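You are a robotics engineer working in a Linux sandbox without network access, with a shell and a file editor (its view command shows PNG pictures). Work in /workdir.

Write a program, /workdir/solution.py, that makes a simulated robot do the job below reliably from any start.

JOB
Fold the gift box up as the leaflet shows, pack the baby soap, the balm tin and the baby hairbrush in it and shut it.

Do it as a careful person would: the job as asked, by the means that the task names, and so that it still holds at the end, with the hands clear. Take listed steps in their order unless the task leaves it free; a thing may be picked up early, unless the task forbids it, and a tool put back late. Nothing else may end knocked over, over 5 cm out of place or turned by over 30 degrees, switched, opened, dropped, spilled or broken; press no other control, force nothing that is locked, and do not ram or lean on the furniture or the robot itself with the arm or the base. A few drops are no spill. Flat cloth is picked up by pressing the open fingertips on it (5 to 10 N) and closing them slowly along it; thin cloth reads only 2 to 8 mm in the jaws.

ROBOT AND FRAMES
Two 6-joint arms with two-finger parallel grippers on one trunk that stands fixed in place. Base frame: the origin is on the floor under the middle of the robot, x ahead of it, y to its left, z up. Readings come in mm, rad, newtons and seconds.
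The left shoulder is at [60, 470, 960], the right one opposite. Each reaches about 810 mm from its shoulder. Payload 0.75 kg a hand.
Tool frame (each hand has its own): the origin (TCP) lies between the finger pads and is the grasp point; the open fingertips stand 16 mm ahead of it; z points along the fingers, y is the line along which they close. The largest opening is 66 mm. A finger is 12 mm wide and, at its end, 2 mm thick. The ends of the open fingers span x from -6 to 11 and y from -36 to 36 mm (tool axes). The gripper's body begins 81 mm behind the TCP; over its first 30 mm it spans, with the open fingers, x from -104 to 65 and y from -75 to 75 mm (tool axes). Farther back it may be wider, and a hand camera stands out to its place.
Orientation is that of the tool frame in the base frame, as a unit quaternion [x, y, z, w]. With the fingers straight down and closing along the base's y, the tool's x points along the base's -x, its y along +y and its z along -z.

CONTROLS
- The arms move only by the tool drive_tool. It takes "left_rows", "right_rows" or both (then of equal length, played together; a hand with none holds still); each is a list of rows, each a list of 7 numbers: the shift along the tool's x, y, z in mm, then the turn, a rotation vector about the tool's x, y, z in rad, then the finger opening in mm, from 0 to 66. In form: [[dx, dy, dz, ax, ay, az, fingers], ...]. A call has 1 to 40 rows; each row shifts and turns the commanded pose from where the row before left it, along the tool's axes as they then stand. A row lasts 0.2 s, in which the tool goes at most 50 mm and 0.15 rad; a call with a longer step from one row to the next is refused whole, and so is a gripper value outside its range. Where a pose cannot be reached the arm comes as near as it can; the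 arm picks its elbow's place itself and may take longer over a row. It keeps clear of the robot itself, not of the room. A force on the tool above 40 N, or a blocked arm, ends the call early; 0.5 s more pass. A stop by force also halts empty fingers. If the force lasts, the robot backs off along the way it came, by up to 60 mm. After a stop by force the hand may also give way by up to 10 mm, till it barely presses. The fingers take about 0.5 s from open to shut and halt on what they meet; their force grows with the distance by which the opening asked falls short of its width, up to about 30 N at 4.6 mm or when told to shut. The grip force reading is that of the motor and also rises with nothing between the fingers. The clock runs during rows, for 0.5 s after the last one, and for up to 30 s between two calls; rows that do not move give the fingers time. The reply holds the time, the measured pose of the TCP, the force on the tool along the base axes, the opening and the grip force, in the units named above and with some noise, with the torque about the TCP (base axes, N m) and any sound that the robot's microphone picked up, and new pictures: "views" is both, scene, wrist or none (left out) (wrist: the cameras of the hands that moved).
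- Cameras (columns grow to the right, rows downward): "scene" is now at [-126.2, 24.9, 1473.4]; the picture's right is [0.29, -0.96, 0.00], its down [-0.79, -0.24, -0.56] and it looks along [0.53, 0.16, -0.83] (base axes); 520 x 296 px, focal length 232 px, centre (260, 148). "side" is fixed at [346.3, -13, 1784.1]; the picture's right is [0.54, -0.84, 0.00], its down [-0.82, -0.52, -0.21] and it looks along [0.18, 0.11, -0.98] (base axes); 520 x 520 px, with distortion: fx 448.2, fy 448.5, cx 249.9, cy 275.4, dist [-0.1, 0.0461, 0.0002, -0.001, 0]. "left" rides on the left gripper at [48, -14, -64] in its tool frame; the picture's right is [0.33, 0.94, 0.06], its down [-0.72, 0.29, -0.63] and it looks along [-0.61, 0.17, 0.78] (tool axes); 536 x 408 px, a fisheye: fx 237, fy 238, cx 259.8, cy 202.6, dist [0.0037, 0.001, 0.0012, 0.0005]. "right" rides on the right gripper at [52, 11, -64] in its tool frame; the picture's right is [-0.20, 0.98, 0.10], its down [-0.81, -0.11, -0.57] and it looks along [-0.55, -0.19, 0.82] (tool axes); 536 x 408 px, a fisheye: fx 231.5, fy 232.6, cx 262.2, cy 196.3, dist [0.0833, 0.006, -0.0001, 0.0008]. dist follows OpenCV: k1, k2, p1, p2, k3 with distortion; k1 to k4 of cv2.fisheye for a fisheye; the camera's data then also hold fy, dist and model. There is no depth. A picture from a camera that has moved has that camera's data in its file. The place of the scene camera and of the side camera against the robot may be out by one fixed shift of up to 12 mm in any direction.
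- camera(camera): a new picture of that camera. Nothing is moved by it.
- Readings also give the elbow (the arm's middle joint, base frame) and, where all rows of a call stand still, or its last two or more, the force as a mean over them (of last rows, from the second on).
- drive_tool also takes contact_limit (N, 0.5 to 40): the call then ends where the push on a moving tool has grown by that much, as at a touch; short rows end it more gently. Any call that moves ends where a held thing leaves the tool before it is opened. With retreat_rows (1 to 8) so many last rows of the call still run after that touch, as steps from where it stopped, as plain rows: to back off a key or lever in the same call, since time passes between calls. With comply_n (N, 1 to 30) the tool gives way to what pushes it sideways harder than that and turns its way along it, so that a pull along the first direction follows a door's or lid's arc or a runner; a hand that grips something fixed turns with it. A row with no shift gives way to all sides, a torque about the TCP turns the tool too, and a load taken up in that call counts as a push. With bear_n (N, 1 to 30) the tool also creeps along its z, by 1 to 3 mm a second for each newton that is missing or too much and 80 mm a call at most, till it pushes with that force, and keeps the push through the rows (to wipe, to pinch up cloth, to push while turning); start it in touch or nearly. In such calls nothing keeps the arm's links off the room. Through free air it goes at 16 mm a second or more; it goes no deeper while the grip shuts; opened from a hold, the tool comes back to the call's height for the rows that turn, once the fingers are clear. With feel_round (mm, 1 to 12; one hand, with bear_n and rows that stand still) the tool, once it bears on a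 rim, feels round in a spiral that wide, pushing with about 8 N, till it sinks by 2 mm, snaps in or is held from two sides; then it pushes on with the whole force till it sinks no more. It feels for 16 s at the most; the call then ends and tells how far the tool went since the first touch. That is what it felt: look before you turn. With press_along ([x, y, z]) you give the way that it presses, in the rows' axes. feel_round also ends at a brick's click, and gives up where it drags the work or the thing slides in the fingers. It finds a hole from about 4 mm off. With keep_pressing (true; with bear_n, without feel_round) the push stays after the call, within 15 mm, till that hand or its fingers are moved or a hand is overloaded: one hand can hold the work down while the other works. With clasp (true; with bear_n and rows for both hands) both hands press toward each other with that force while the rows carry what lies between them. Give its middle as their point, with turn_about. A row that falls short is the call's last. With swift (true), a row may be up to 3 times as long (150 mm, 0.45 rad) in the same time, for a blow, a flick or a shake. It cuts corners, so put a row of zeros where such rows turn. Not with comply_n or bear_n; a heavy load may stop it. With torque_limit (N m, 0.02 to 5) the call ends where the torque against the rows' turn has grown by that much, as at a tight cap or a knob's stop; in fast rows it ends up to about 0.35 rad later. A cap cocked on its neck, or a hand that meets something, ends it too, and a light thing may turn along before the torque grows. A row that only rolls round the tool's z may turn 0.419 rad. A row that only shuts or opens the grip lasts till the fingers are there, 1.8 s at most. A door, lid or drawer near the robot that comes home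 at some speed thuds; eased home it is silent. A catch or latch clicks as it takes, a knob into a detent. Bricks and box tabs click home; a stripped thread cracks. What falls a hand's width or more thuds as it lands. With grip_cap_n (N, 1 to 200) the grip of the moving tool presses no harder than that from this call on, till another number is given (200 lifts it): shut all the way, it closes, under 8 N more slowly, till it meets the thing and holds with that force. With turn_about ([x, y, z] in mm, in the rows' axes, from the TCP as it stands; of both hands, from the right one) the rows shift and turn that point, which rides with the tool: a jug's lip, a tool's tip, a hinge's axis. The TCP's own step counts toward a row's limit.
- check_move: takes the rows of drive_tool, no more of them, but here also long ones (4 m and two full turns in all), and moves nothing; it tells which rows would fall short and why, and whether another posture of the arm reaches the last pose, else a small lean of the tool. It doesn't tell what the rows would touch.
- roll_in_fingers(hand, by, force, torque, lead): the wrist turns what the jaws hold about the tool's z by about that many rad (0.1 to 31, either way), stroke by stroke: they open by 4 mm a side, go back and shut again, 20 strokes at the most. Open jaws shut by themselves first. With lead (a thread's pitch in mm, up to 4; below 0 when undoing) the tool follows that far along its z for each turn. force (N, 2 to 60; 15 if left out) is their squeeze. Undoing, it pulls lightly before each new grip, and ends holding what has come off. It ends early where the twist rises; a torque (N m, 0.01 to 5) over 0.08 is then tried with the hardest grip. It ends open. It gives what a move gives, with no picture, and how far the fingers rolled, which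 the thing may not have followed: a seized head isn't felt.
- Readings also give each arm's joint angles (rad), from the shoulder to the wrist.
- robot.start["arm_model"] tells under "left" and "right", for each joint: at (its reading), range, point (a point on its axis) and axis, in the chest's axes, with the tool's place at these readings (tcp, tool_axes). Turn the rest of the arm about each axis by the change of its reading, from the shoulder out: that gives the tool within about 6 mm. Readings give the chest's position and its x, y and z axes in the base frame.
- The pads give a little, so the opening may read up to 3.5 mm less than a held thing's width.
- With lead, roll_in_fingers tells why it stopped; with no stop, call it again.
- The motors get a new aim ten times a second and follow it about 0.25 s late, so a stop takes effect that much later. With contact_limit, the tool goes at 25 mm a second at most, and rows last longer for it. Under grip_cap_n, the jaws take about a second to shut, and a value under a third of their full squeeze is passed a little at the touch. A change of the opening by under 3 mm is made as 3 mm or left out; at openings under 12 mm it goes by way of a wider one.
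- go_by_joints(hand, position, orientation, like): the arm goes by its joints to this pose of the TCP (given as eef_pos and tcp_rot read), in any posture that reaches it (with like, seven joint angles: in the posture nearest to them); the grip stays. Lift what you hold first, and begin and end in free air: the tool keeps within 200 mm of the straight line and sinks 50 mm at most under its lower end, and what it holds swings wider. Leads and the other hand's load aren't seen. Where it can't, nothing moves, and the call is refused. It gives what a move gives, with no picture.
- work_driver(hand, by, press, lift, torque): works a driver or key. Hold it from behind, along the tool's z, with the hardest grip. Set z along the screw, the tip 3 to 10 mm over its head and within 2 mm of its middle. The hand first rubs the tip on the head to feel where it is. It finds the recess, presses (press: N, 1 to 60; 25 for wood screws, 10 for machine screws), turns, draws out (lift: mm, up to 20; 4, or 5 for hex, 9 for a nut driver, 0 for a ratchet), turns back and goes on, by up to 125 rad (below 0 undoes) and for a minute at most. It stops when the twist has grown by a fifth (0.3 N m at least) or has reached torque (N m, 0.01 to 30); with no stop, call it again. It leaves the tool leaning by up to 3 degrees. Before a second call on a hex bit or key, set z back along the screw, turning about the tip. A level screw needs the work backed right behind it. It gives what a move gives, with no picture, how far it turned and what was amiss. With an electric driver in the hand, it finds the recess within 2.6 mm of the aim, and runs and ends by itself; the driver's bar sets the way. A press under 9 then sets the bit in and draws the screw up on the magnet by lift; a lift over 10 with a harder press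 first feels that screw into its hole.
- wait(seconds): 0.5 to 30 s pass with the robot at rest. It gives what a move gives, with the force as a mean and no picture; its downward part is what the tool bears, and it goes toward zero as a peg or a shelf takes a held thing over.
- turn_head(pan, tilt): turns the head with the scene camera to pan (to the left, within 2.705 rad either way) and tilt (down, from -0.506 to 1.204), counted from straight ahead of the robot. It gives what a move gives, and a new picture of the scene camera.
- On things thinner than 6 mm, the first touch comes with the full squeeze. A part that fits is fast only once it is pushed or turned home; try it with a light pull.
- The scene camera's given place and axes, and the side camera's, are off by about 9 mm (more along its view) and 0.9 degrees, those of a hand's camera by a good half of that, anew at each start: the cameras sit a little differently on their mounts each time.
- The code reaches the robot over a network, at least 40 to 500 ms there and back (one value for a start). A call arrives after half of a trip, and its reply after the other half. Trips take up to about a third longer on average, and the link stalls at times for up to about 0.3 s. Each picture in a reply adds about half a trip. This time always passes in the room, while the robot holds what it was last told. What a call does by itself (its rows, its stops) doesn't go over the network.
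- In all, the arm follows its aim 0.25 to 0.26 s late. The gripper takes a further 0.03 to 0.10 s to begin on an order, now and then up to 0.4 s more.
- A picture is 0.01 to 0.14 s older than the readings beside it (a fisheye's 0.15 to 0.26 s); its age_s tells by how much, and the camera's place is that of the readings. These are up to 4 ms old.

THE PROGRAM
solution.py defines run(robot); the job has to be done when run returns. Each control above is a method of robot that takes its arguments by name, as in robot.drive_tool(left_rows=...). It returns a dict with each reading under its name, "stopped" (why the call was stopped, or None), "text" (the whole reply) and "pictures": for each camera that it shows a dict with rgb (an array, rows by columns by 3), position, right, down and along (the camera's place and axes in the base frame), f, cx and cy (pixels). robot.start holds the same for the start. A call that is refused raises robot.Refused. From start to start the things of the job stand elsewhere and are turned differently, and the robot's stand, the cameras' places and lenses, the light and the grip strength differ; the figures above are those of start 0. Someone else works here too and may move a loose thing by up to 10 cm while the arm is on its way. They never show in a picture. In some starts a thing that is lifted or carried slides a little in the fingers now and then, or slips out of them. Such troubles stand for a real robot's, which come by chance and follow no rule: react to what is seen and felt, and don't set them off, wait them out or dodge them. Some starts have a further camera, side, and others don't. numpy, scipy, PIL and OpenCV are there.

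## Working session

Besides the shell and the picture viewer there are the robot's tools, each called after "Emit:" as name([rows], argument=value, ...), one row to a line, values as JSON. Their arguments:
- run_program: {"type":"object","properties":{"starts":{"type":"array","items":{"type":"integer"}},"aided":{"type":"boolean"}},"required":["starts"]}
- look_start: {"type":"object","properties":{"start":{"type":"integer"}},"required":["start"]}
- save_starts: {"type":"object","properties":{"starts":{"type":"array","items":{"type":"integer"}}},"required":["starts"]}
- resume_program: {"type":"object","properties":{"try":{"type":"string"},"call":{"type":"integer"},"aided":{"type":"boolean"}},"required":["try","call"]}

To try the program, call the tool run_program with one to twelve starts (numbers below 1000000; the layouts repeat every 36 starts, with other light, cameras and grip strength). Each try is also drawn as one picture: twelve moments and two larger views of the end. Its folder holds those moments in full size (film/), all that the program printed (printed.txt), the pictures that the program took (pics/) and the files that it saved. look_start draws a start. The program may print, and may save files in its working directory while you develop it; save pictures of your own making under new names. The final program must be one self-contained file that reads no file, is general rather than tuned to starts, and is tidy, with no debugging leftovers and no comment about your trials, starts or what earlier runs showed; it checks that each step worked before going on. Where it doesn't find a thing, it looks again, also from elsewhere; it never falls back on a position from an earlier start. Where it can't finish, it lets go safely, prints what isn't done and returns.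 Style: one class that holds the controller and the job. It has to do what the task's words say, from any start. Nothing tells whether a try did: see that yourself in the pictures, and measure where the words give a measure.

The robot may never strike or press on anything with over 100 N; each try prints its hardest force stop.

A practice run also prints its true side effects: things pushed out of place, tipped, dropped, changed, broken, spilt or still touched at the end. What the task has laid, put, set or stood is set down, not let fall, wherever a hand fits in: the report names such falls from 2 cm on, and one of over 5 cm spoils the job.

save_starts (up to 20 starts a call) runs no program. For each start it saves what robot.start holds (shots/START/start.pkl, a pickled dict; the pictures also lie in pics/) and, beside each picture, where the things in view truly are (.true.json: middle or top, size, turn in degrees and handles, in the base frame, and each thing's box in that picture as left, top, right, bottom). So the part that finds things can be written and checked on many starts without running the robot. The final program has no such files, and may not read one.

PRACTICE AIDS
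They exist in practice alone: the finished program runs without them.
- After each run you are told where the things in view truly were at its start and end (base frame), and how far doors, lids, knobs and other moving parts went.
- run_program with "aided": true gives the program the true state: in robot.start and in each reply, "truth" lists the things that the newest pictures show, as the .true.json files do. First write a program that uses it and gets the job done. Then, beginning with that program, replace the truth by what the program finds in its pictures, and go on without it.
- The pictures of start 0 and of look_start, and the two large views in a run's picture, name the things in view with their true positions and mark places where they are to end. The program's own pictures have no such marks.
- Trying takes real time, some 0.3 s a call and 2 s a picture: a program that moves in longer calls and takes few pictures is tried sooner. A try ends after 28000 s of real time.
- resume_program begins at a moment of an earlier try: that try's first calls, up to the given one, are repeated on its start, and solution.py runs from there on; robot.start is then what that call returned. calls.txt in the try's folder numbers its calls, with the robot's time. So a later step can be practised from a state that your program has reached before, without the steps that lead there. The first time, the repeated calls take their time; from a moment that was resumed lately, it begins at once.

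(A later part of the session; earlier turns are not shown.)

Emit:
run_program(starts=[290,288,296,301,315,289,292,298,299,313,316,322], aided=true)

```text
start 290: the program ran to its end; ended at 3044 s after 1199 calls; force stops 1, the hardest at 46 N; side effects: none; picture: runs/115_start290/film.png
truly, at the start (base frame, mm): gift box middle [236.0, 357.0, 750.0], turned 3.0 degrees; baby soap middle [406.0, -70.0, 759.0], turned 87.0 degrees; gift box inside top [235.0, 358.0, 751.0], turned 3.0 degrees; balm tin middle [359.0, 114.0, 758.0], turned 8.0 degrees; baby hairbrush middle [505.0, 53.0, 758.0], turned -86.0 degrees; gift box right back ear middle [341.0, 478.0, 750.0], turned to 0.0 degrees (shut 90.0, open 0.0); gift box right side middle [347.0, 362.0, 750.0], turned to 0.0 degrees (shut 90.0, open 0.0); gift box inner wall middle [244.0, 185.0, 750.0], turned to 0.0 degrees (shut 90.0, open 0.0); gift box back wall middle [230.0, 473.0, 750.0], turned to -0.0 degrees (shut 90.0, open 0.0); gift box right lid wing middle [325.0, 592.0, 750.0], turned to 0.0 degrees (shut 90.0, open 0.0); gift box wall top middle [243.0, 213.0, 750.0], turned to -0.0 degrees (shut 90.0, open 0.0); leaflet middle [603.0, 370.0, 881.0], turned -95.0 degrees; gift box right front ear middle [352.0, 245.0, 750.0], turned to -0.0 degrees (shut 90.0, open 0.0); gift box lid middle [224.0, 584.0, 750.0], turned to 0.0 degrees (shut 90.0, open 0.0); gift box front wall middle [241.0, 240.0, 750.0], turned to -0.0 degrees (shut 90.0, open 0.0); gift box left side middle [125.0, 351.0, 750.0], turned to -0.0 degrees (shut 90.0, open 0.0)
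truly, at the end (base frame, mm): gift box middle [443.0, -85.0, 750.0], turned 16.0 degrees; baby soap middle [478.0, -109.0, 762.0], turned 17.0 degrees; gift box inside top [443.0, -83.0, 751.0], turned 16.0 degrees; balm tin middle [406.0, -99.0, 761.0], turned -168.0 degrees; baby hairbrush middle [418.0, -34.0, 761.0], turned 16.0 degrees; gift box left front ear middle [413.0, -186.0, 775.0], turned to 89.6 degrees (shut 90.0, open 0.0); gift box wall top middle [468.0, -170.0, 799.0], turned to 87.8 degrees (shut 90.0, open 0.0); leaflet middle [611.0, 370.0, 881.0], turned -93.0 degrees; gift box front wall middle [469.0, -173.0, 775.0], turned to 89.4 degrees (shut 90.0, open 0.0); gift box inner wall middle [467.0, -166.0, 775.0], turned to 91.4 degrees (shut 90.0, open 0.0); gift box left side middle [360.0, -109.0, 775.0], turned to 89.6 degrees (shut 90.0, open 0.0); gift box lid flap middle [466.0, -162.0, 772.0], turned to 85.1 degrees (shut 90.0, open 0.0)
truly, parts that move: gift box right back ear turns from 90 (shut) to 0 (open) degrees: 0 at the start, -74.5 to 168.5 on the way, 89.5 at the end; gift box right side turns from 90 (shut) to 0 (open) degrees: 0 at the start, 0 to 159.9 on the way, 89.6 at the end; gift box inner wall turns from 90 (shut) to 0 (open) degrees: 0 at the start, -0.2 to 110.3 on the way, 91.4 at the end; gift box back wall turns from 90 (shut) to 0 (open) degrees: -0 at the start, -0.1 to 91.3 on the way, 87.6 at the end; gift box right lid wing turns from 90 (shut) to 0 (open) degrees: 0 at the start, 0 to 170.3 on the way, 96.3 at the end; gift box wall top turns from 90 (shut) to 0 (open) degrees: -0 at the start, -0.1 to 98.1 on the way, 87.8 at the end; gift box right front ear turns from 90 (shut) to 0 (open) degrees: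 -0 at the start, -74.5 to 172 on the way, 89.6 at the end; gift box lid turns from 90 (shut) to 0 (open) degrees: 0 at the start, -1.3 to 94.6 on the way, 94.6 at the end

start 288: the program ran to its end; ended at 2951 s after 1231 calls; force stops 0; side effects: none; picture: runs/115_start288/film.png
truly, at the start (base frame, mm): gift box middle [522.0, 224.0, 741.0], turned -8.0 degrees; baby soap middle [442.0, -89.0, 751.0], turned 162.0 degrees; gift box inside top [522.0, 225.0, 742.0], turned -8.0 degrees; balm tin middle [439.0, -16.0, 750.0], turned -110.0 degrees; baby hairbrush middle [566.0, -224.0, 749.0], turned 98.0 degrees; gift box left back ear middle [428.0, 353.0, 741.0], turned to 0.0 degrees (shut 90.0, open 0.0); gift box left side middle [412.0, 239.0, 741.0], turned to 0.0 degrees (shut 90.0, open 0.0); gift box back wall middle [538.0, 339.0, 741.0], turned to -0.0 degrees (shut 90.0, open 0.0); gift box left lid wing middle [453.0, 466.0, 741.0], turned to 0.0 degrees (shut 90.0, open 0.0); gift box left front ear middle [396.0, 122.0, 741.0], turned to -0.0 degrees (shut 90.0, open 0.0); gift box lid middle [553.0, 449.0, 741.0], turned to 0.0 degrees (shut 90.0, open 0.0); gift box front wall middle [506.0, 108.0, 741.0], turned to -0.0 degrees (shut 90.0, open 0.0); gift box right back ear middle [648.0, 323.0, 741.0], turned to 0.0 degrees (shut 90.0, open 0.0); gift box right side middle [632.0, 209.0, 741.0], turned to 0.0 degrees (shut 90.0, open 0.0); gift box wall top middle [503.0, 81.0, 741.0], turned to -0.0 degrees (shut 90.0, open 0.0); gift box inner wall middle [499.0, 54.0, 741.0], turned to 0.0 degrees (shut 90.0, open 0.0)
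truly, at the end (base frame, mm): gift box middle [489.0, -14.0, 741.0], turned 1.0 degrees; baby soap middle [529.0, -31.0, 754.0], turned 89.0 degrees; gift box inside top [489.0, -12.0, 742.0], turned 1.0 degrees; balm tin middle [488.0, 26.0, 753.0], turned 175.0 degrees; baby hairbrush middle [440.0, -13.0, 752.0], turned 95.0 degrees
truly, parts that move: gift box left back ear turns from 90 (shut) to 0 (open) degrees: 0 at the start, -71.4 to 169.1 on the way, 91 at the end; gift box left side turns from 90 (shut) to 0 (open) degrees: 0 at the start, 0 to 158.8 on the way, 89.6 at the end; gift box back wall turns from 90 (shut) to 0 (open) degrees: -0 at the start, -0.1 to 91.2 on the way, 87.7 at the end; gift box left lid wing turns from 90 (shut) to 0 (open) degrees: 0 at the start, 0 to 169.9 on the way, 96.8 at the end; gift box left front ear turns from 90 (shut) to 0 (open) degrees: -0 at the start, -71.4 to 159.8 on the way, 89.6 at the end; gift box lid turns from 90 (shut) to 0 (open) degrees: 0 at the start, -1.3 to 94.5 on the way, 94.5 at the end; gift box front wall turns from 90 (shut) to 0 (open) degrees: -0 at the start, -0.1 to 92 on the way, 89.4 at the end; gift box right back ear turns from 90 (shut) to 0 (open) degrees: 0 at the start, -77.7 to 172 on the way, 91.1 at the end

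start 296: the program ran to its end; ended at 2354 s after 1100 calls; force stops 0; side effects: gift soap on the floor; gift brush on the floor; gift soap was dropped, not set down; gift brush was dropped, not set down; baby soap was let fall 73 cm into its place; picture: runs/115_start296/film.png
truly, at the start (base frame, mm): gift box middle [402.0, 373.0, 740.0], turned 13.0 degrees; baby soap middle [348.0, 19.0, 749.0], turned -55.0 degrees; gift box inside top [401.0, 375.0, 741.0], turned 13.0 degrees; balm tin middle [355.0, -60.0, 748.0], turned 56.0 degrees; baby hairbrush middle [481.0, 46.0, 748.0], turned 37.0 degrees; gift box left side middle [293.0, 348.0, 740.0], turned to 0.0 degrees (shut 90.0, open 0.0); gift box left back ear middle [267.0, 460.0, 740.0], turned to 0.0 degrees (shut 90.0, open 0.0); gift box back wall middle [375.0, 487.0, 740.0], turned to -0.0 degrees (shut 90.0, open 0.0); gift box left front ear middle [321.0, 233.0, 740.0], turned to -0.0 degrees (shut 90.0, open 0.0); gift box front wall middle [429.0, 260.0, 740.0], turned to -0.0 degrees (shut 90.0, open 0.0); gift box left lid wing middle [250.0, 574.0, 740.0], turned to 0.0 degrees (shut 90.0, open 0.0); gift box inner wall middle [441.0, 207.0, 740.0], turned to 0.0 degrees (shut 90.0, open 0.0); gift box wall top middle [435.0, 233.0, 740.0], turned to -0.0 degrees (shut 90.0, open 0.0); gift box lid middle [349.0, 595.0, 740.0], turned to 0.0 degrees (shut 90.0, open 0.0); gift box right side middle [510.0, 399.0, 740.0], turned to 0.0 degrees (shut 90.0, open 0.0); gift box right back ear middle [483.0, 512.0, 740.0], turned to 0.0 degrees (shut 90.0, open 0.0)
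truly, at the end (base frame, mm): gift box middle [402.0, 373.0, 740.0], turned 13.0 degrees; baby soap middle [488.0, -380.0, 20.0], turned -61.0 degrees; gift box inside top [401.0, 375.0, 741.0], turned 13.0 degrees; balm tin middle [397.0, -332.0, 748.0], turned 102.0 degrees; baby hairbrush middle [714.0, -484.0, 8.0], turned 119.0 degrees; gift box left back ear middle [267.0, 460.0, 740.0], turned to 0.0 degrees (shut 90.0, open 0.0); gift box left side middle [293.0, 348.0, 740.0], turned to 0.0 degrees (shut 90.0, open 0.0); gift box back wall middle [375.0, 487.0, 740.0], turned to -0.0 degrees (shut 90.0, open 0.0); gift box left lid wing middle [250.0, 574.0, 740.0], turned to 0.0 degrees (shut 90.0, open 0.0); gift box left front ear middle [321.0, 233.0, 740.0], turned to -0.0 degrees (shut 90.0, open 0.0); gift box lid middle [349.0, 595.0, 740.0], turned to 0.0 degrees (shut 90.0, open 0.0); gift box front wall middle [429.0, 260.0, 740.0], turned to -0.0 degrees (shut 90.0, open 0.0); gift box right back ear middle [483.0, 512.0, 740.0], turned to 0.0 degrees (shut 90.0, open 0.0); gift box right side middle [510.0, 399.0, 740.0], turned to 0.0 degrees (shut 90.0, open 0.0); gift box wall top middle [435.0, 233.0, 740.0], turned to -0.0 degrees (shut 90.0, open 0.0); gift box right lid wing middle [447.0, 621.0, 740.0], turned to 0.0 degrees (shut 90.0, open 0.0)
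truly, parts that move: gift box left side turns from 90 (shut) to 0 (open) degrees: 0 at the start, 0 to 0 on the way, 0 at the end; gift box left back ear turns from 90 (shut) to 0 (open) degrees: 0 at the start, 0 to 0 on the way, 0 at the end; gift box back wall turns from 90 (shut) to 0 (open) degrees: -0 at the start, -0 to -0 on the way, -0 at the end; gift box left front ear turns from 90 (shut) to 0 (open) degrees: -0 at the start, -0 to -0 on the way, -0 at the end; gift box front wall turns from 90 (shut) to 0 (open) degrees: -0 at the start, -0 to -0 on the way, -0 at the end; gift box left lid wing turns from 90 (shut) to 0 (open) degrees: 0 at the start, 0 to 0 on the way, 0 at the end; gift box inner wall turns from 90 (shut) to 0 (open) degrees: 0 at the start, 0 to 0 on the way, 0 at the end; gift box wall top turns from 90 (shut) to 0 (open) degrees: -0 at the start, -0 to -0 on the way, -0 at the end

start 301: the program ran to its end; ended at 3274 s after 1306 calls; force stops 1, the hardest at 40 N; side effects: none; picture: runs/115_start301/film.png
truly, at the start (base frame, mm): gift box middle [489.0, 307.0, 736.0], turned -8.0 degrees; baby soap middle [583.0, -31.0, 745.0], turned 43.0 degrees; gift box inside top [490.0, 309.0, 737.0], turned -8.0 degrees; balm tin middle [387.0, 80.0, 744.0], turned 80.0 degrees; baby hairbrush middle [382.0, -33.0, 744.0], turned 150.0 degrees; gift box left side middle [379.0, 323.0, 736.0], turned to 0.0 degrees (shut 90.0, open 0.0); gift box left front ear middle [363.0, 207.0, 736.0], turned to -0.0 degrees (shut 90.0, open 0.0); gift box left back ear middle [396.0, 438.0, 736.0], turned to 0.0 degrees (shut 90.0, open 0.0); gift box front wall middle [473.0, 192.0, 736.0], turned to -0.0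 degrees (shut 90.0, open 0.0); gift box wall top middle [469.0, 165.0, 736.0], turned to -0.0 degrees (shut 90.0, open 0.0); gift box inner wall middle [465.0, 138.0, 736.0], turned to 0.0 degrees (shut 90.0, open 0.0); gift box back wall middle [506.0, 422.0, 736.0], turned to -0.0 degrees (shut 90.0, open 0.0); gift box right side middle [599.0, 291.0, 736.0], turned to 0.0 degrees (shut 90.0, open 0.0); gift box left lid wing middle [422.0, 550.0, 736.0], turned to 0.0 degrees (shut 90.0, open 0.0); gift box right front ear middle [582.0, 175.0, 736.0], turned to -0.0 degrees (shut 90.0, open 0.0); gift box right back ear middle [616.0, 406.0, 736.0], turned to 0.0 degrees (shut 90.0, open 0.0)
truly, at the end (base frame, mm): gift box middle [438.0, 41.0, 736.0], turned -9.0 degrees; baby soap middle [479.0, 11.0, 748.0], turned -102.0 degrees; gift box inside top [438.0, 42.0, 737.0], turned -9.0 degrees; balm tin middle [451.0, 95.0, 747.0], turned 103.0 degrees; baby hairbrush middle [393.0, 49.0, 747.0], turned 84.0 degrees
truly, parts that move: gift box left side turns from 90 (shut) to 0 (open) degrees: 0 at the start, 0 to 158.6 on the way, 89.6 at the end; gift box left front ear turns from 90 (shut) to 0 (open) degrees: -0 at the start, -70.5 to 172 on the way, 89.6 at the end; gift box left back ear turns from 90 (shut) to 0 (open) degrees: 0 at the start, -70.4 to 172 on the way, 89.5 at the end; gift box front wall turns from 90 (shut) to 0 (open) degrees: -0 at the start, -0.1 to 91.3 on the way, 89.4 at the end; gift box wall top turns from 90 (shut) to 0 (open) degrees: -0 at the start, -1.3 to 89.6 on the way, 88.4 at the end; gift box inner wall turns from 90 (shut) to 0 (open) degrees: 0 at the start, 0 to 109.8 on the way, 90.9 at the end; gift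 box back wall turns from 90 (shut) to 0 (open) degrees: -0 at the start, -0.2 to 90.5 on the way, 87.6 at the end; gift box right side turns from 90 (shut) to 0 (open) degrees: 0 at the start, 0 to 160.2 on the way, 90.3 at the end

start 315: the program ran to its end; ended at 3107 s after 1288 calls; force stops 0; side effects: none; picture: runs/115_start315/film.png
truly, at the start (base frame, mm): gift box middle [401.0, 158.0, 735.0], turned -6.0 degrees; baby soap middle [316.0, -126.0, 745.0], turned 115.0 degrees; gift box inside top [401.0, 160.0, 737.0], turned -6.0 degrees; balm tin middle [496.0, -125.0, 744.0], turned 2.0 degrees; baby hairbrush middle [629.0, 84.0, 744.0], turned 81.0 degrees; gift box left back ear middle [302.0, 284.0, 735.0], turned to 0.0 degrees (shut 90.0, open 0.0); gift box back wall middle [412.0, 274.0, 735.0], turned to -0.0 degrees (shut 90.0, open 0.0); gift box left side middle [290.0, 169.0, 735.0], turned to 0.0 degrees (shut 90.0, open 0.0); gift box left lid wing middle [323.0, 397.0, 735.0], turned to 0.0 degrees (shut 90.0, open 0.0); gift box lid middle [423.0, 384.0, 735.0], turned to 0.0 degrees (shut 90.0, open 0.0); gift box right back ear middle [523.0, 262.0, 735.0], turned to 0.0 degrees (shut 90.0, open 0.0); gift box right side middle [512.0, 147.0, 735.0], turned to 0.0 degrees (shut 90.0, open 0.0); gift box left front ear middle [279.0, 52.0, 735.0], turned to -0.0 degrees (shut 90.0, open 0.0); gift box front wall middle [390.0, 42.0, 735.0], turned to -0.0 degrees (shut 90.0, open 0.0); gift box right lid wing middle [524.0, 378.0, 735.0], turned to 0.0 degrees (shut 90.0, open 0.0); gift box inner wall middle [385.0, -13.0, 735.0], turned to 0.0 degrees (shut 90.0, open 0.0)
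truly, at the end (base frame, mm): gift box middle [415.0, -17.0, 735.0], turned 0.0 degrees; baby soap middle [391.0, -51.0, 748.0], turned -1.0 degrees; gift box inside top [415.0, -15.0, 737.0], turned 0.0 degrees; balm tin middle [378.0, 29.0, 747.0], turned -103.0 degrees; baby hairbrush middle [471.0, -19.0, 747.0], turned 92.0 degrees
truly, parts that move: gift box left back ear turns from 90 (shut) to 0 (open) degrees: 0 at the start, -74.5 to 171.9 on the way, 90.1 at the end; gift box back wall turns from 90 (shut) to 0 (open) degrees: -0 at the start, -0 to 90.7 on the way, 87.6 at the end; gift box left side turns from 90 (shut) to 0 (open) degrees: 0 at the start, 0 to 159.8 on the way, 90.2 at the end; gift box left lid wing turns from 90 (shut) to 0 (open) degrees: 0 at the start, 0 to 169.9 on the way, 96.3 at the end; gift box lid turns from 90 (shut) to 0 (open) degrees: 0 at the start, -1.7 to 94.5 on the way, 94.5 at the end; gift box right back ear turns from 90 (shut) to 0 (open) degrees: 0 at the start, -77.9 to 172 on the way, 90.9 at the end; gift box right side turns from 90 (shut) to 0 (open) degrees: 0 at the start, 0 to 160.7 on the way, 91.4 at the end; gift box left front ear turns from 90 (shut) to 0 (open) degrees: -0 at the start, -74.5 to 169.3 on the way, 89.6 at the end

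start 289: the program ran to its end; ended at 2992 s after 1160 calls; force stops 0; side effects: none; picture: runs/115_start289/film.png
truly, at the start (base frame, mm): gift box middle [514.0, 229.0, 744.0], turned 2.0 degrees; baby soap middle [423.0, -15.0, 753.0], turned -74.0 degrees; gift box inside top [514.0, 230.0, 745.0], turned 2.0 degrees; balm tin middle [344.0, 0.0, 752.0], turned -46.0 degrees; baby hairbrush middle [570.0, -155.0, 752.0], turned 33.0 degrees; gift box left side middle [403.0, 225.0, 744.0], turned to 0.0 degrees (shut 90.0, open 0.0); gift box left front ear middle [407.0, 107.0, 744.0], turned to -0.0 degrees (shut 90.0, open 0.0); gift box left back ear middle [399.0, 340.0, 744.0], turned to 0.0 degrees (shut 90.0, open 0.0); gift box front wall middle [518.0, 112.0, 744.0], turned to -0.0 degrees (shut 90.0, open 0.0); gift box wall top middle [519.0, 85.0, 744.0], turned to -0.0 degrees (shut 90.0, open 0.0); gift box inner wall middle [520.0, 57.0, 744.0], turned to 0.0 degrees (shut 90.0, open 0.0); gift box back wall middle [510.0, 345.0, 744.0], turned to -0.0 degrees (shut 90.0, open 0.0); gift box left lid wing middle [405.0, 456.0, 744.0], turned to 0.0 degrees (shut 90.0, open 0.0); gift box right side middle [625.0, 232.0, 744.0], turned to 0.0 degrees (shut 90.0, open 0.0); gift box right front ear middle [629.0, 115.0, 744.0], turned to -0.0 degrees (shut 90.0, open 0.0)
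truly, at the end (base frame, mm): gift box middle [439.0, 29.0, 744.0], turned -14.0 degrees; baby soap middle [398.0, 18.0, 756.0], turned -103.0 degrees; gift box inside top [439.0, 31.0, 745.0], turned -14.0 degrees; balm tin middle [442.0, 76.0, 755.0], turned -6.0 degrees; baby hairbrush middle [486.0, 16.0, 755.0], turned 73.0 degrees
truly, parts that move: gift box left side turns from 90 (shut) to 0 (open) degrees: 0 at the start, 0 to 159.5 on the way, 89.6 at the end; gift box left front ear turns from 90 (shut) to 0 (open) degrees: -0 at the start, -73.5 to 167.9 on the way, 89.6 at the end; gift box left back ear turns from 90 (shut) to 0 (open) degrees: 0 at the start, -73.5 to 165.5 on the way, 89.4 at the end; gift box front wall turns from 90 (shut) to 0 (open) degrees: -0 at the start, -0.1 to 91.3 on the way, 89.4 at the end; gift box wall top turns from 90 (shut) to 0 (open) degrees: -0 at the start, -0.2 to 95.8 on the way, 87.7 at the end; gift box inner wall turns from 90 (shut) to 0 (open) degrees: 0 at the start, -0.3 to 109.5 on the way, 91.4 at the end; gift box back wall turns from 90 (shut) to 0 (open) degrees: -0 at the start, -0 to 91.4 on the way, 87.7 at the end; gift box left lid wing turns from 90 (shut) to 0 (open) degrees: 0 at the start, 0 to 169.6 on the way, 96.5 at the end

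start 292: the program ran to its end; ended at 3049 s after 1121 calls; force stops 0; side effects: none; picture: runs/115_start292/film.png
truly, at the start (base frame, mm): gift box middle [519.0, 183.0, 745.0], turned -4.0 degrees; baby soap middle [393.0, -56.0, 755.0], turned -100.0 degrees; gift box inside top [519.0, 184.0, 747.0], turned -4.0 degrees; balm tin middle [338.0, -164.0, 754.0], turned 52.0 degrees; baby hairbrush middle [471.0, -284.0, 754.0], turned 104.0 degrees; gift box left front ear middle [399.0, 74.0, 745.0], turned to -0.0 degrees (shut 90.0, open 0.0); gift box left side middle [408.0, 191.0, 745.0], turned to 0.0 degrees (shut 90.0, open 0.0); gift box front wall middle [510.0, 67.0, 745.0], turned to -0.0 degrees (shut 90.0, open 0.0); gift box left back ear middle [417.0, 307.0, 745.0], turned to 0.0 degrees (shut 90.0, open 0.0); gift box wall top middle [508.0, 39.0, 745.0], turned to -0.0 degrees (shut 90.0, open 0.0); gift box inner wall middle [506.0, 12.0, 745.0], turned to 0.0 degrees (shut 90.0, open 0.0); gift box back wall middle [528.0, 299.0, 745.0], turned to -0.0 degrees (shut 90.0, open 0.0); gift box right front ear middle [621.0, 57.0, 745.0], turned to -0.0 degrees (shut 90.0, open 0.0); gift box right side middle [630.0, 174.0, 745.0], turned to 0.0 degrees (shut 90.0, open 0.0); gift box left lid wing middle [436.0, 420.0, 745.0], turned to 0.0 degrees (shut 90.0, open 0.0)
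truly, at the end (base frame, mm): gift box middle [456.0, -29.0, 745.0], turned 1.0 degrees; baby soap middle [490.0, 3.0, 758.0], turned -88.0 degrees; gift box inside top [456.0, -27.0, 747.0], turned 1.0 degrees; balm tin middle [422.0, 11.0, 757.0], turned 129.0 degrees; baby hairbrush middle [458.0, -74.0, 757.0], turned -180.0 degrees
truly, parts that move: gift box left front ear turns from 90 (shut) to 0 (open) degrees: -0 at the start, -72.6 to 165.6 on the way, 89.6 at the end; gift box left side turns from 90 (shut) to 0 (open) degrees: 0 at the start, 0 to 159.2 on the way, 90.1 at the end; gift box front wall turns from 90 (shut) to 0 (open) degrees: -0 at the start, -0.1 to 91.3 on the way, 89.4 at the end; gift box left back ear turns from 90 (shut) to 0 (open) degrees: 0 at the start, -72.5 to 168.7 on the way, 89.4 at the end; gift box wall top turns from 90 (shut) to 0 (open) degrees: -0 at the start, -0.1 to 97 on the way, 88 at the end; gift box inner wall turns from 90 (shut) to 0 (open) degrees: 0 at the start, 0 to 110 on the way, 91.1 at the end; gift box back wall turns from 90 (shut) to 0 (open) degrees: -0 at the start, -0.1 to 90.7 on the way, 87.6 at the end; gift box right front ear turns from 90 (shut) to 0 (open) degrees: -0 at the start, -55.6 to 165.9 on the way, 89.6 at the end

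start 298: the program ran to its end; ended at 2979 s after 1199 calls; force stops 2, the hardest at 46 N; side effects: none; picture: runs/115_start298/film.png
truly, at the start (base frame, mm): gift box middle [457.0, 162.0, 734.0], turned -33.0 degrees; baby soap middle [398.0, -198.0, 743.0], turned -48.0 degrees; gift box inside top [458.0, 163.0, 735.0], turned -33.0 degrees; balm tin middle [308.0, -98.0, 743.0], turned -126.0 degrees; baby hairbrush middle [631.0, -112.0, 742.0], turned -50.0 degrees; gift box left side middle [364.0, 223.0, 734.0], turned to 0.0 degrees (shut 90.0, open 0.0); gift box left back ear middle [428.0, 319.0, 734.0], turned to 0.0 degrees (shut 90.0, open 0.0); gift box inner wall middle [363.0, 18.0, 734.0], turned to 0.0 degrees (shut 90.0, open 0.0); gift box back wall middle [521.0, 259.0, 734.0], turned to -0.0 degrees (shut 90.0, open 0.0); gift box left front ear middle [300.0, 125.0, 734.0], turned to -0.0 degrees (shut 90.0, open 0.0); gift box wall top middle [378.0, 41.0, 734.0], turned to -0.0 degrees (shut 90.0, open 0.0); gift box front wall middle [393.0, 65.0, 734.0], turned to -0.0 degrees (shut 90.0, open 0.0); gift box right front ear middle [485.0, 3.0, 734.0], turned to -0.0 degrees (shut 90.0, open 0.0); gift box right side middle [550.0, 101.0, 734.0], turned to 0.0 degrees (shut 90.0, open 0.0); gift box left lid wing middle [499.0, 410.0, 734.0], turned to 0.0 degrees (shut 90.0, open 0.0); gift box right back ear middle [613.0, 198.0, 734.0], turned to 0.0 degrees (shut 90.0, open 0.0)
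truly, at the end (base frame, mm): gift box middle [456.0, -43.0, 734.0], turned 2.0 degrees; baby soap middle [493.0, -12.0, 746.0], turned -85.0 degrees; gift box inside top [456.0, -41.0, 735.0], turned 2.0 degrees; balm tin middle [413.0, -5.0, 746.0], turned 115.0 degrees; baby hairbrush middle [463.0, -86.0, 746.0], turned -179.0 degrees
truly, parts that move: gift box left side turns from 90 (shut) to 0 (open) degrees: 0 at the start, 0 to 159.8 on the way, 89.6 at the end; gift box left back ear turns from 90 (shut) to 0 (open) degrees: 0 at the start, -74.3 to 169.7 on the way, 89.6 at the end; gift box inner wall turns from 90 (shut) to 0 (open) degrees: 0 at the start, 0 to 110.5 on the way, 90.5 at the end; gift box back wall turns from 90 (shut) to 0 (open) degrees: -0 at the start, -0.1 to 91.2 on the way, 87.6 at the end; gift box left front ear turns from 90 (shut) to 0 (open) degrees: -0 at the start, -74.4 to 168.1 on the way, 89.6 at the end; gift box wall top turns from 90 (shut) to 0 (open) degrees: -0 at the start, -0.1 to 97.5 on the way, 88.7 at the end; gift box front wall turns from 90 (shut) to 0 (open) degrees: -0 at the start, -0.1 to 93.6 on the way, 89.4 at the end; gift box right front ear turns from 90 (shut) to 0 (open) degrees: -0 at the start, -69.5 to 165.3 on the way, 89.6 at the end

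start 299: the program ran to its end; ended at 3028 s after 1256 calls; force stops 0; side effects: none; picture: runs/115_start299/film.png
truly, at the start (base frame, mm): gift box middle [388.0, 321.0, 745.0], turned 29.0 degrees; baby soap middle [290.0, 43.0, 755.0], turned 77.0 degrees; gift box inside top [387.0, 323.0, 746.0], turned 29.0 degrees; balm tin middle [286.0, -54.0, 755.0], turned -76.0 degrees; baby hairbrush middle [575.0, 79.0, 753.0], turned 2.0 degrees; gift box left front ear middle [348.0, 165.0, 745.0], turned to -0.0 degrees (shut 90.0, open 0.0); gift box right side middle [485.0, 376.0, 745.0], turned to 0.0 degrees (shut 90.0, open 0.0); gift box right back ear middle [428.0, 476.0, 745.0], turned to 0.0 degrees (shut 90.0, open 0.0); gift box back wall middle [331.0, 423.0, 745.0], turned to -0.0 degrees (shut 90.0, open 0.0); gift box inner wall middle [472.0, 171.0, 745.0], turned to 0.0 degrees (shut 90.0, open 0.0); gift box wall top middle [458.0, 195.0, 745.0], turned to -0.0 degrees (shut 90.0, open 0.0); gift box left side middle [291.0, 267.0, 745.0], turned to 0.0 degrees (shut 90.0, open 0.0); gift box right front ear middle [542.0, 273.0, 745.0], turned to -0.0 degrees (shut 90.0, open 0.0); gift box front wall middle [445.0, 220.0, 745.0], turned to -0.0 degrees (shut 90.0, open 0.0); gift box left back ear middle [235.0, 368.0, 745.0], turned to 0.0 degrees (shut 90.0, open 0.0); gift box right lid wing middle [364.0, 572.0, 745.0], turned to 0.0 degrees (shut 90.0, open 0.0)
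truly, at the end (base frame, mm): gift box middle [423.0, -78.0, 745.0], turned 3.0 degrees; baby soap middle [387.0, -100.0, 758.0], turned 92.0 degrees; gift box inside top [423.0, -76.0, 746.0], turned 3.0 degrees; balm tin middle [414.0, -31.0, 758.0], turned -129.0 degrees; baby hairbrush middle [473.0, -69.0, 757.0], turned 91.0 degrees; gift box left front ear middle [371.0, -169.0, 770.0], turned to 89.6 degrees (shut 90.0, open 0.0); gift box wall top middle [428.0, -166.0, 794.0], turned to 87.7 degrees (shut 90.0, open 0.0); gift box front wall middle [428.0, -169.0, 770.0], turned to 89.4 degrees (shut 90.0, open 0.0); gift box inner wall middle [428.0, -162.0, 770.0], turned to 91.4 degrees (shut 90.0, open 0.0); gift box lid flap middle [427.0, -158.0, 767.0], turned to 85.1 degrees (shut 90.0, open 0.0)
truly, parts that move: gift box left front ear turns from 90 (shut) to 0 (open) degrees: -0 at the start, -75.7 to 167.4 on the way, 89.6 at the end; gift box right side turns from 90 (shut) to 0 (open) degrees: 0 at the start, 0 to 160.8 on the way, 89.7 at the end; gift box right back ear turns from 90 (shut) to 0 (open) degrees: 0 at the start, -77.9 to 164.7 on the way, 89.4 at the end; gift box back wall turns from 90 (shut) to 0 (open) degrees: -0 at the start, -0 to 91 on the way, 87.6 at the end; gift box inner wall turns from 90 (shut) to 0 (open) degrees: 0 at the start, 0 to 109.7 on the way, 91.4 at the end; gift box wall top turns from 90 (shut) to 0 (open) degrees: -0 at the start, -0.1 to 98.4 on the way, 87.7 at the end; gift box left side turns from 90 (shut) to 0 (open) degrees: 0 at the start, 0 to 160.2 on the way, 89.6 at the end; gift box right front ear turns from 90 (shut) to 0 (open) degrees: -0 at the start, -78 to 168.3 on the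 way, 89.6 at the end

start 313: the program ran to its end; ended at 2789 s after 1134 calls; force stops 0; side effects: none; picture: runs/115_start313/film.png
truly, at the start (base frame, mm): gift box middle [366.0, 357.0, 742.0], turned 0.0 degrees; baby soap middle [355.0, -81.0, 751.0], turned 140.0 degrees; gift box inside top [366.0, 359.0, 744.0], turned 0.0 degrees; balm tin middle [480.0, 111.0, 751.0], turned -96.0 degrees; baby hairbrush middle [551.0, -108.0, 751.0], turned -180.0 degrees; gift box front wall middle [366.0, 241.0, 742.0], turned to -0.0 degrees (shut 90.0, open 0.0); gift box wall top middle [367.0, 213.0, 742.0], turned to -0.0 degrees (shut 90.0, open 0.0); gift box inner wall middle [367.0, 186.0, 742.0], turned to 0.0 degrees (shut 90.0, open 0.0); gift box left front ear middle [255.0, 239.0, 742.0], turned to -0.0 degrees (shut 90.0, open 0.0); gift box right front ear middle [477.0, 240.0, 742.0], turned to -0.0 degrees (shut 90.0, open 0.0); gift box left side middle [254.0, 356.0, 742.0], turned to -0.0 degrees (shut 90.0, open 0.0); gift box right side middle [477.0, 358.0, 742.0], turned to 0.0 degrees (shut 90.0, open 0.0); gift box back wall middle [365.0, 473.0, 742.0], turned to -0.0 degrees (shut 90.0, open 0.0); gift box left back ear middle [254.0, 472.0, 742.0], turned to 0.0 degrees (shut 90.0, open 0.0); gift box right back ear middle [476.0, 474.0, 742.0], turned to 0.0 degrees (shut 90.0, open 0.0); gift box lid middle [364.0, 584.0, 742.0], turned to 0.0 degrees (shut 90.0, open 0.0)
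truly, at the end (base frame, mm): gift box middle [422.0, 17.0, 742.0], turned 5.0 degrees; baby soap middle [394.0, 57.0, 754.0], turned -175.0 degrees; gift box inside top [422.0, 18.0, 744.0], turned 5.0 degrees; balm tin middle [459.0, 25.0, 754.0], turned -92.0 degrees; baby hairbrush middle [425.0, -27.0, 754.0], turned -179.0 degrees
truly, parts that move: gift box front wall turns from 90 (shut) to 0 (open) degrees: -0 at the start, -0.1 to 92.2 on the way, 89.4 at the end; gift box wall top turns from 90 (shut) to 0 (open) degrees: -0 at the start, -0.3 to 97.3 on the way, 90.4 at the end; gift box inner wall turns from 90 (shut) to 0 (open) degrees: 0 at the start, 0 to 110.7 on the way, 88.7 at the end; gift box left front ear turns from 90 (shut) to 0 (open) degrees: -0 at the start, -59.6 to 163.3 on the way, 89.6 at the end; gift box right front ear turns from 90 (shut) to 0 (open) degrees: -0 at the start, -75.9 to 171.2 on the way, 89.6 at the end; gift box left side turns from 90 (shut) to 0 (open) degrees: -0 at the start, -0 to 155.6 on the way, 89.6 at the end; gift box right side turns from 90 (shut) to 0 (open) degrees: 0 at the start, 0 to 160.3 on the way, 89.6 at the end; gift box back wall turns from 90 (shut) to 0 (open) degrees: -0 at the start, -0.1 to 90.9 on the way, 87.7 at the end

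start 316: the program ran to its end; ended at 3073 s after 1296 calls; force stops 0; side effects: none; picture: runs/115_start316/film.png
truly, at the start (base frame, mm): gift box middle [417.0, 281.0, 743.0], turned 47.0 degrees; baby soap middle [401.0, -75.0, 752.0], turned 96.0 degrees; gift box inside top [416.0, 282.0, 744.0], turned 47.0 degrees; balm tin middle [297.0, -58.0, 752.0], turned -43.0 degrees; baby hairbrush middle [528.0, -59.0, 751.0], turned -63.0 degrees; gift box left side middle [342.0, 199.0, 743.0], turned to 0.0 degrees (shut 90.0, open 0.0); gift box back wall middle [332.0, 360.0, 743.0], turned to -0.0 degrees (shut 90.0, open 0.0); gift box left back ear middle [257.0, 278.0, 743.0], turned to 0.0 degrees (shut 90.0, open 0.0); gift box front wall middle [503.0, 202.0, 743.0], turned to -0.0 degrees (shut 90.0, open 0.0); gift box left front ear middle [428.0, 119.0, 743.0], turned to -0.0 degrees (shut 90.0, open 0.0); gift box wall top middle [523.0, 183.0, 743.0], turned to -0.0 degrees (shut 90.0, open 0.0); gift box right side middle [493.0, 362.0, 743.0], turned to -0.0 degrees (shut 90.0, open 0.0); gift box inner wall middle [543.0, 164.0, 743.0], turned to 0.0 degrees (shut 90.0, open 0.0); gift box right back ear middle [408.0, 441.0, 743.0], turned to 0.0 degrees (shut 90.0, open 0.0); gift box right front ear middle [579.0, 282.0, 743.0], turned to -0.0 degrees (shut 90.0, open 0.0); gift box lid middle [251.0, 435.0, 743.0], turned to -0.0 degrees (shut 90.0, open 0.0)
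truly, at the end (base frame, mm): gift box middle [422.0, 12.0, 743.0], turned 3.0 degrees; baby soap middle [392.0, 55.0, 755.0], turned -178.0 degrees; gift box inside top [422.0, 14.0, 744.0], turned 3.0 degrees; balm tin middle [463.0, 20.0, 755.0], turned 65.0 degrees; baby hairbrush middle [427.0, -29.0, 755.0], turned 180.0 degrees
truly, parts that move: gift box left side turns from 90 (shut) to 0 (open) degrees: 0 at the start, 0 to 159.8 on the way, 89.6 at the end; gift box back wall turns from 90 (shut) to 0 (open) degrees: -0 at the start, -0 to 91.2 on the way, 87.7 at the end; gift box left back ear turns from 90 (shut) to 0 (open) degrees: 0 at the start, -74.3 to 168.2 on the way, 90.5 at the end; gift box front wall turns from 90 (shut) to 0 (open) degrees: -0 at the start, -0.1 to 91.6 on the way, 89.4 at the end; gift box left front ear turns from 90 (shut) to 0 (open) degrees: -0 at the start, -74.3 to 171.1 on the way, 89.6 at the end; gift box wall top turns from 90 (shut) to 0 (open) degrees: -0 at the start, -0.4 to 98.3 on the way, 89.2 at the end; gift box right side turns from 90 (shut) to 0 (open) degrees: -0 at the start, -0 to 160.9 on the way, 90.1 at the end; gift box inner wall turns from 90 (shut) to 0 (open) degrees: 0 at the start, 0 to 110.9 on the way, 90 at the end

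start 322: the program ran to its end; ended at 3397 s after 1200 calls; force stops 0; side effects: none; picture: runs/115_start322/film.png
truly, at the start (base frame, mm): gift box middle [445.0, 242.0, 734.0], turned 45.0 degrees; baby soap middle [394.0, -80.0, 745.0], turned -141.0 degrees; gift box inside top [444.0, 243.0, 736.0], turned 45.0 degrees; balm tin middle [311.0, -207.0, 743.0], turned -152.0 degrees; baby hairbrush middle [668.0, -118.0, 743.0], turned 167.0 degrees; gift box left side middle [366.0, 164.0, 734.0], turned to 0.0 degrees (shut 90.0, open 0.0); gift box left back ear middle [285.0, 246.0, 734.0], turned to 0.0 degrees (shut 90.0, open 0.0); gift box back wall middle [363.0, 325.0, 734.0], turned to -0.0 degrees (shut 90.0, open 0.0); gift box left front ear middle [449.0, 81.0, 734.0], turned to -0.0 degrees (shut 90.0, open 0.0); gift box front wall middle [527.0, 159.0, 734.0], turned to -0.0 degrees (shut 90.0, open 0.0); gift box left lid wing middle [211.0, 335.0, 734.0], turned to 0.0 degrees (shut 90.0, open 0.0); gift box right side middle [524.0, 320.0, 734.0], turned to 0.0 degrees (shut 90.0, open 0.0); gift box wall top middle [546.0, 140.0, 734.0], turned to -0.0 degrees (shut 90.0, open 0.0); gift box lid middle [285.0, 404.0, 734.0], turned to 0.0 degrees (shut 90.0, open 0.0); gift box right back ear middle [442.0, 402.0, 734.0], turned to 0.0 degrees (shut 90.0, open 0.0); gift box inner wall middle [566.0, 120.0, 734.0], turned to 0.0 degrees (shut 90.0, open 0.0)
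truly, at the end (base frame, mm): gift box middle [433.0, 7.0, 734.0], turned 3.0 degrees; baby soap middle [406.0, -28.0, 748.0], turned 3.0 degrees; gift box inside top [433.0, 9.0, 736.0], turned 3.0 degrees; balm tin middle [398.0, 43.0, 746.0], turned -89.0 degrees; baby hairbrush middle [482.0, 9.0, 746.0], turned 90.0 degrees
truly, parts that move: gift box left side turns from 90 (shut) to 0 (open) degrees: 0 at the start, 0 to 160.7 on the way, 89.7 at the end; gift box left back ear turns from 90 (shut) to 0 (open) degrees: 0 at the start, -77 to 170.1 on the way, 90.7 at the end; gift box back wall turns from 90 (shut) to 0 (open) degrees: -0 at the start, -0 to 91.2 on the way, 87.7 at the end; gift box left front ear turns from 90 (shut) to 0 (open) degrees: -0 at the start, -77.1 to 171.9 on the way, 89.6 at the end; gift box front wall turns from 90 (shut) to 0 (open) degrees: -0 at the start, -0.1 to 91.6 on the way, 89.4 at the end; gift box left lid wing turns from 90 (shut) to 0 (open) degrees: 0 at the start, 0 to 168.9 on the way, 96.5 at the end; gift box right side turns from 90 (shut) to 0 (open) degrees: 0 at the start, 0 to 159.9 on the way, 89.7 at the end; gift box wall top turns from 90 (shut) to 0 (open) degrees: -0 at the start, -0.2 to 98.4 on the way, 90.2 at the end
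```

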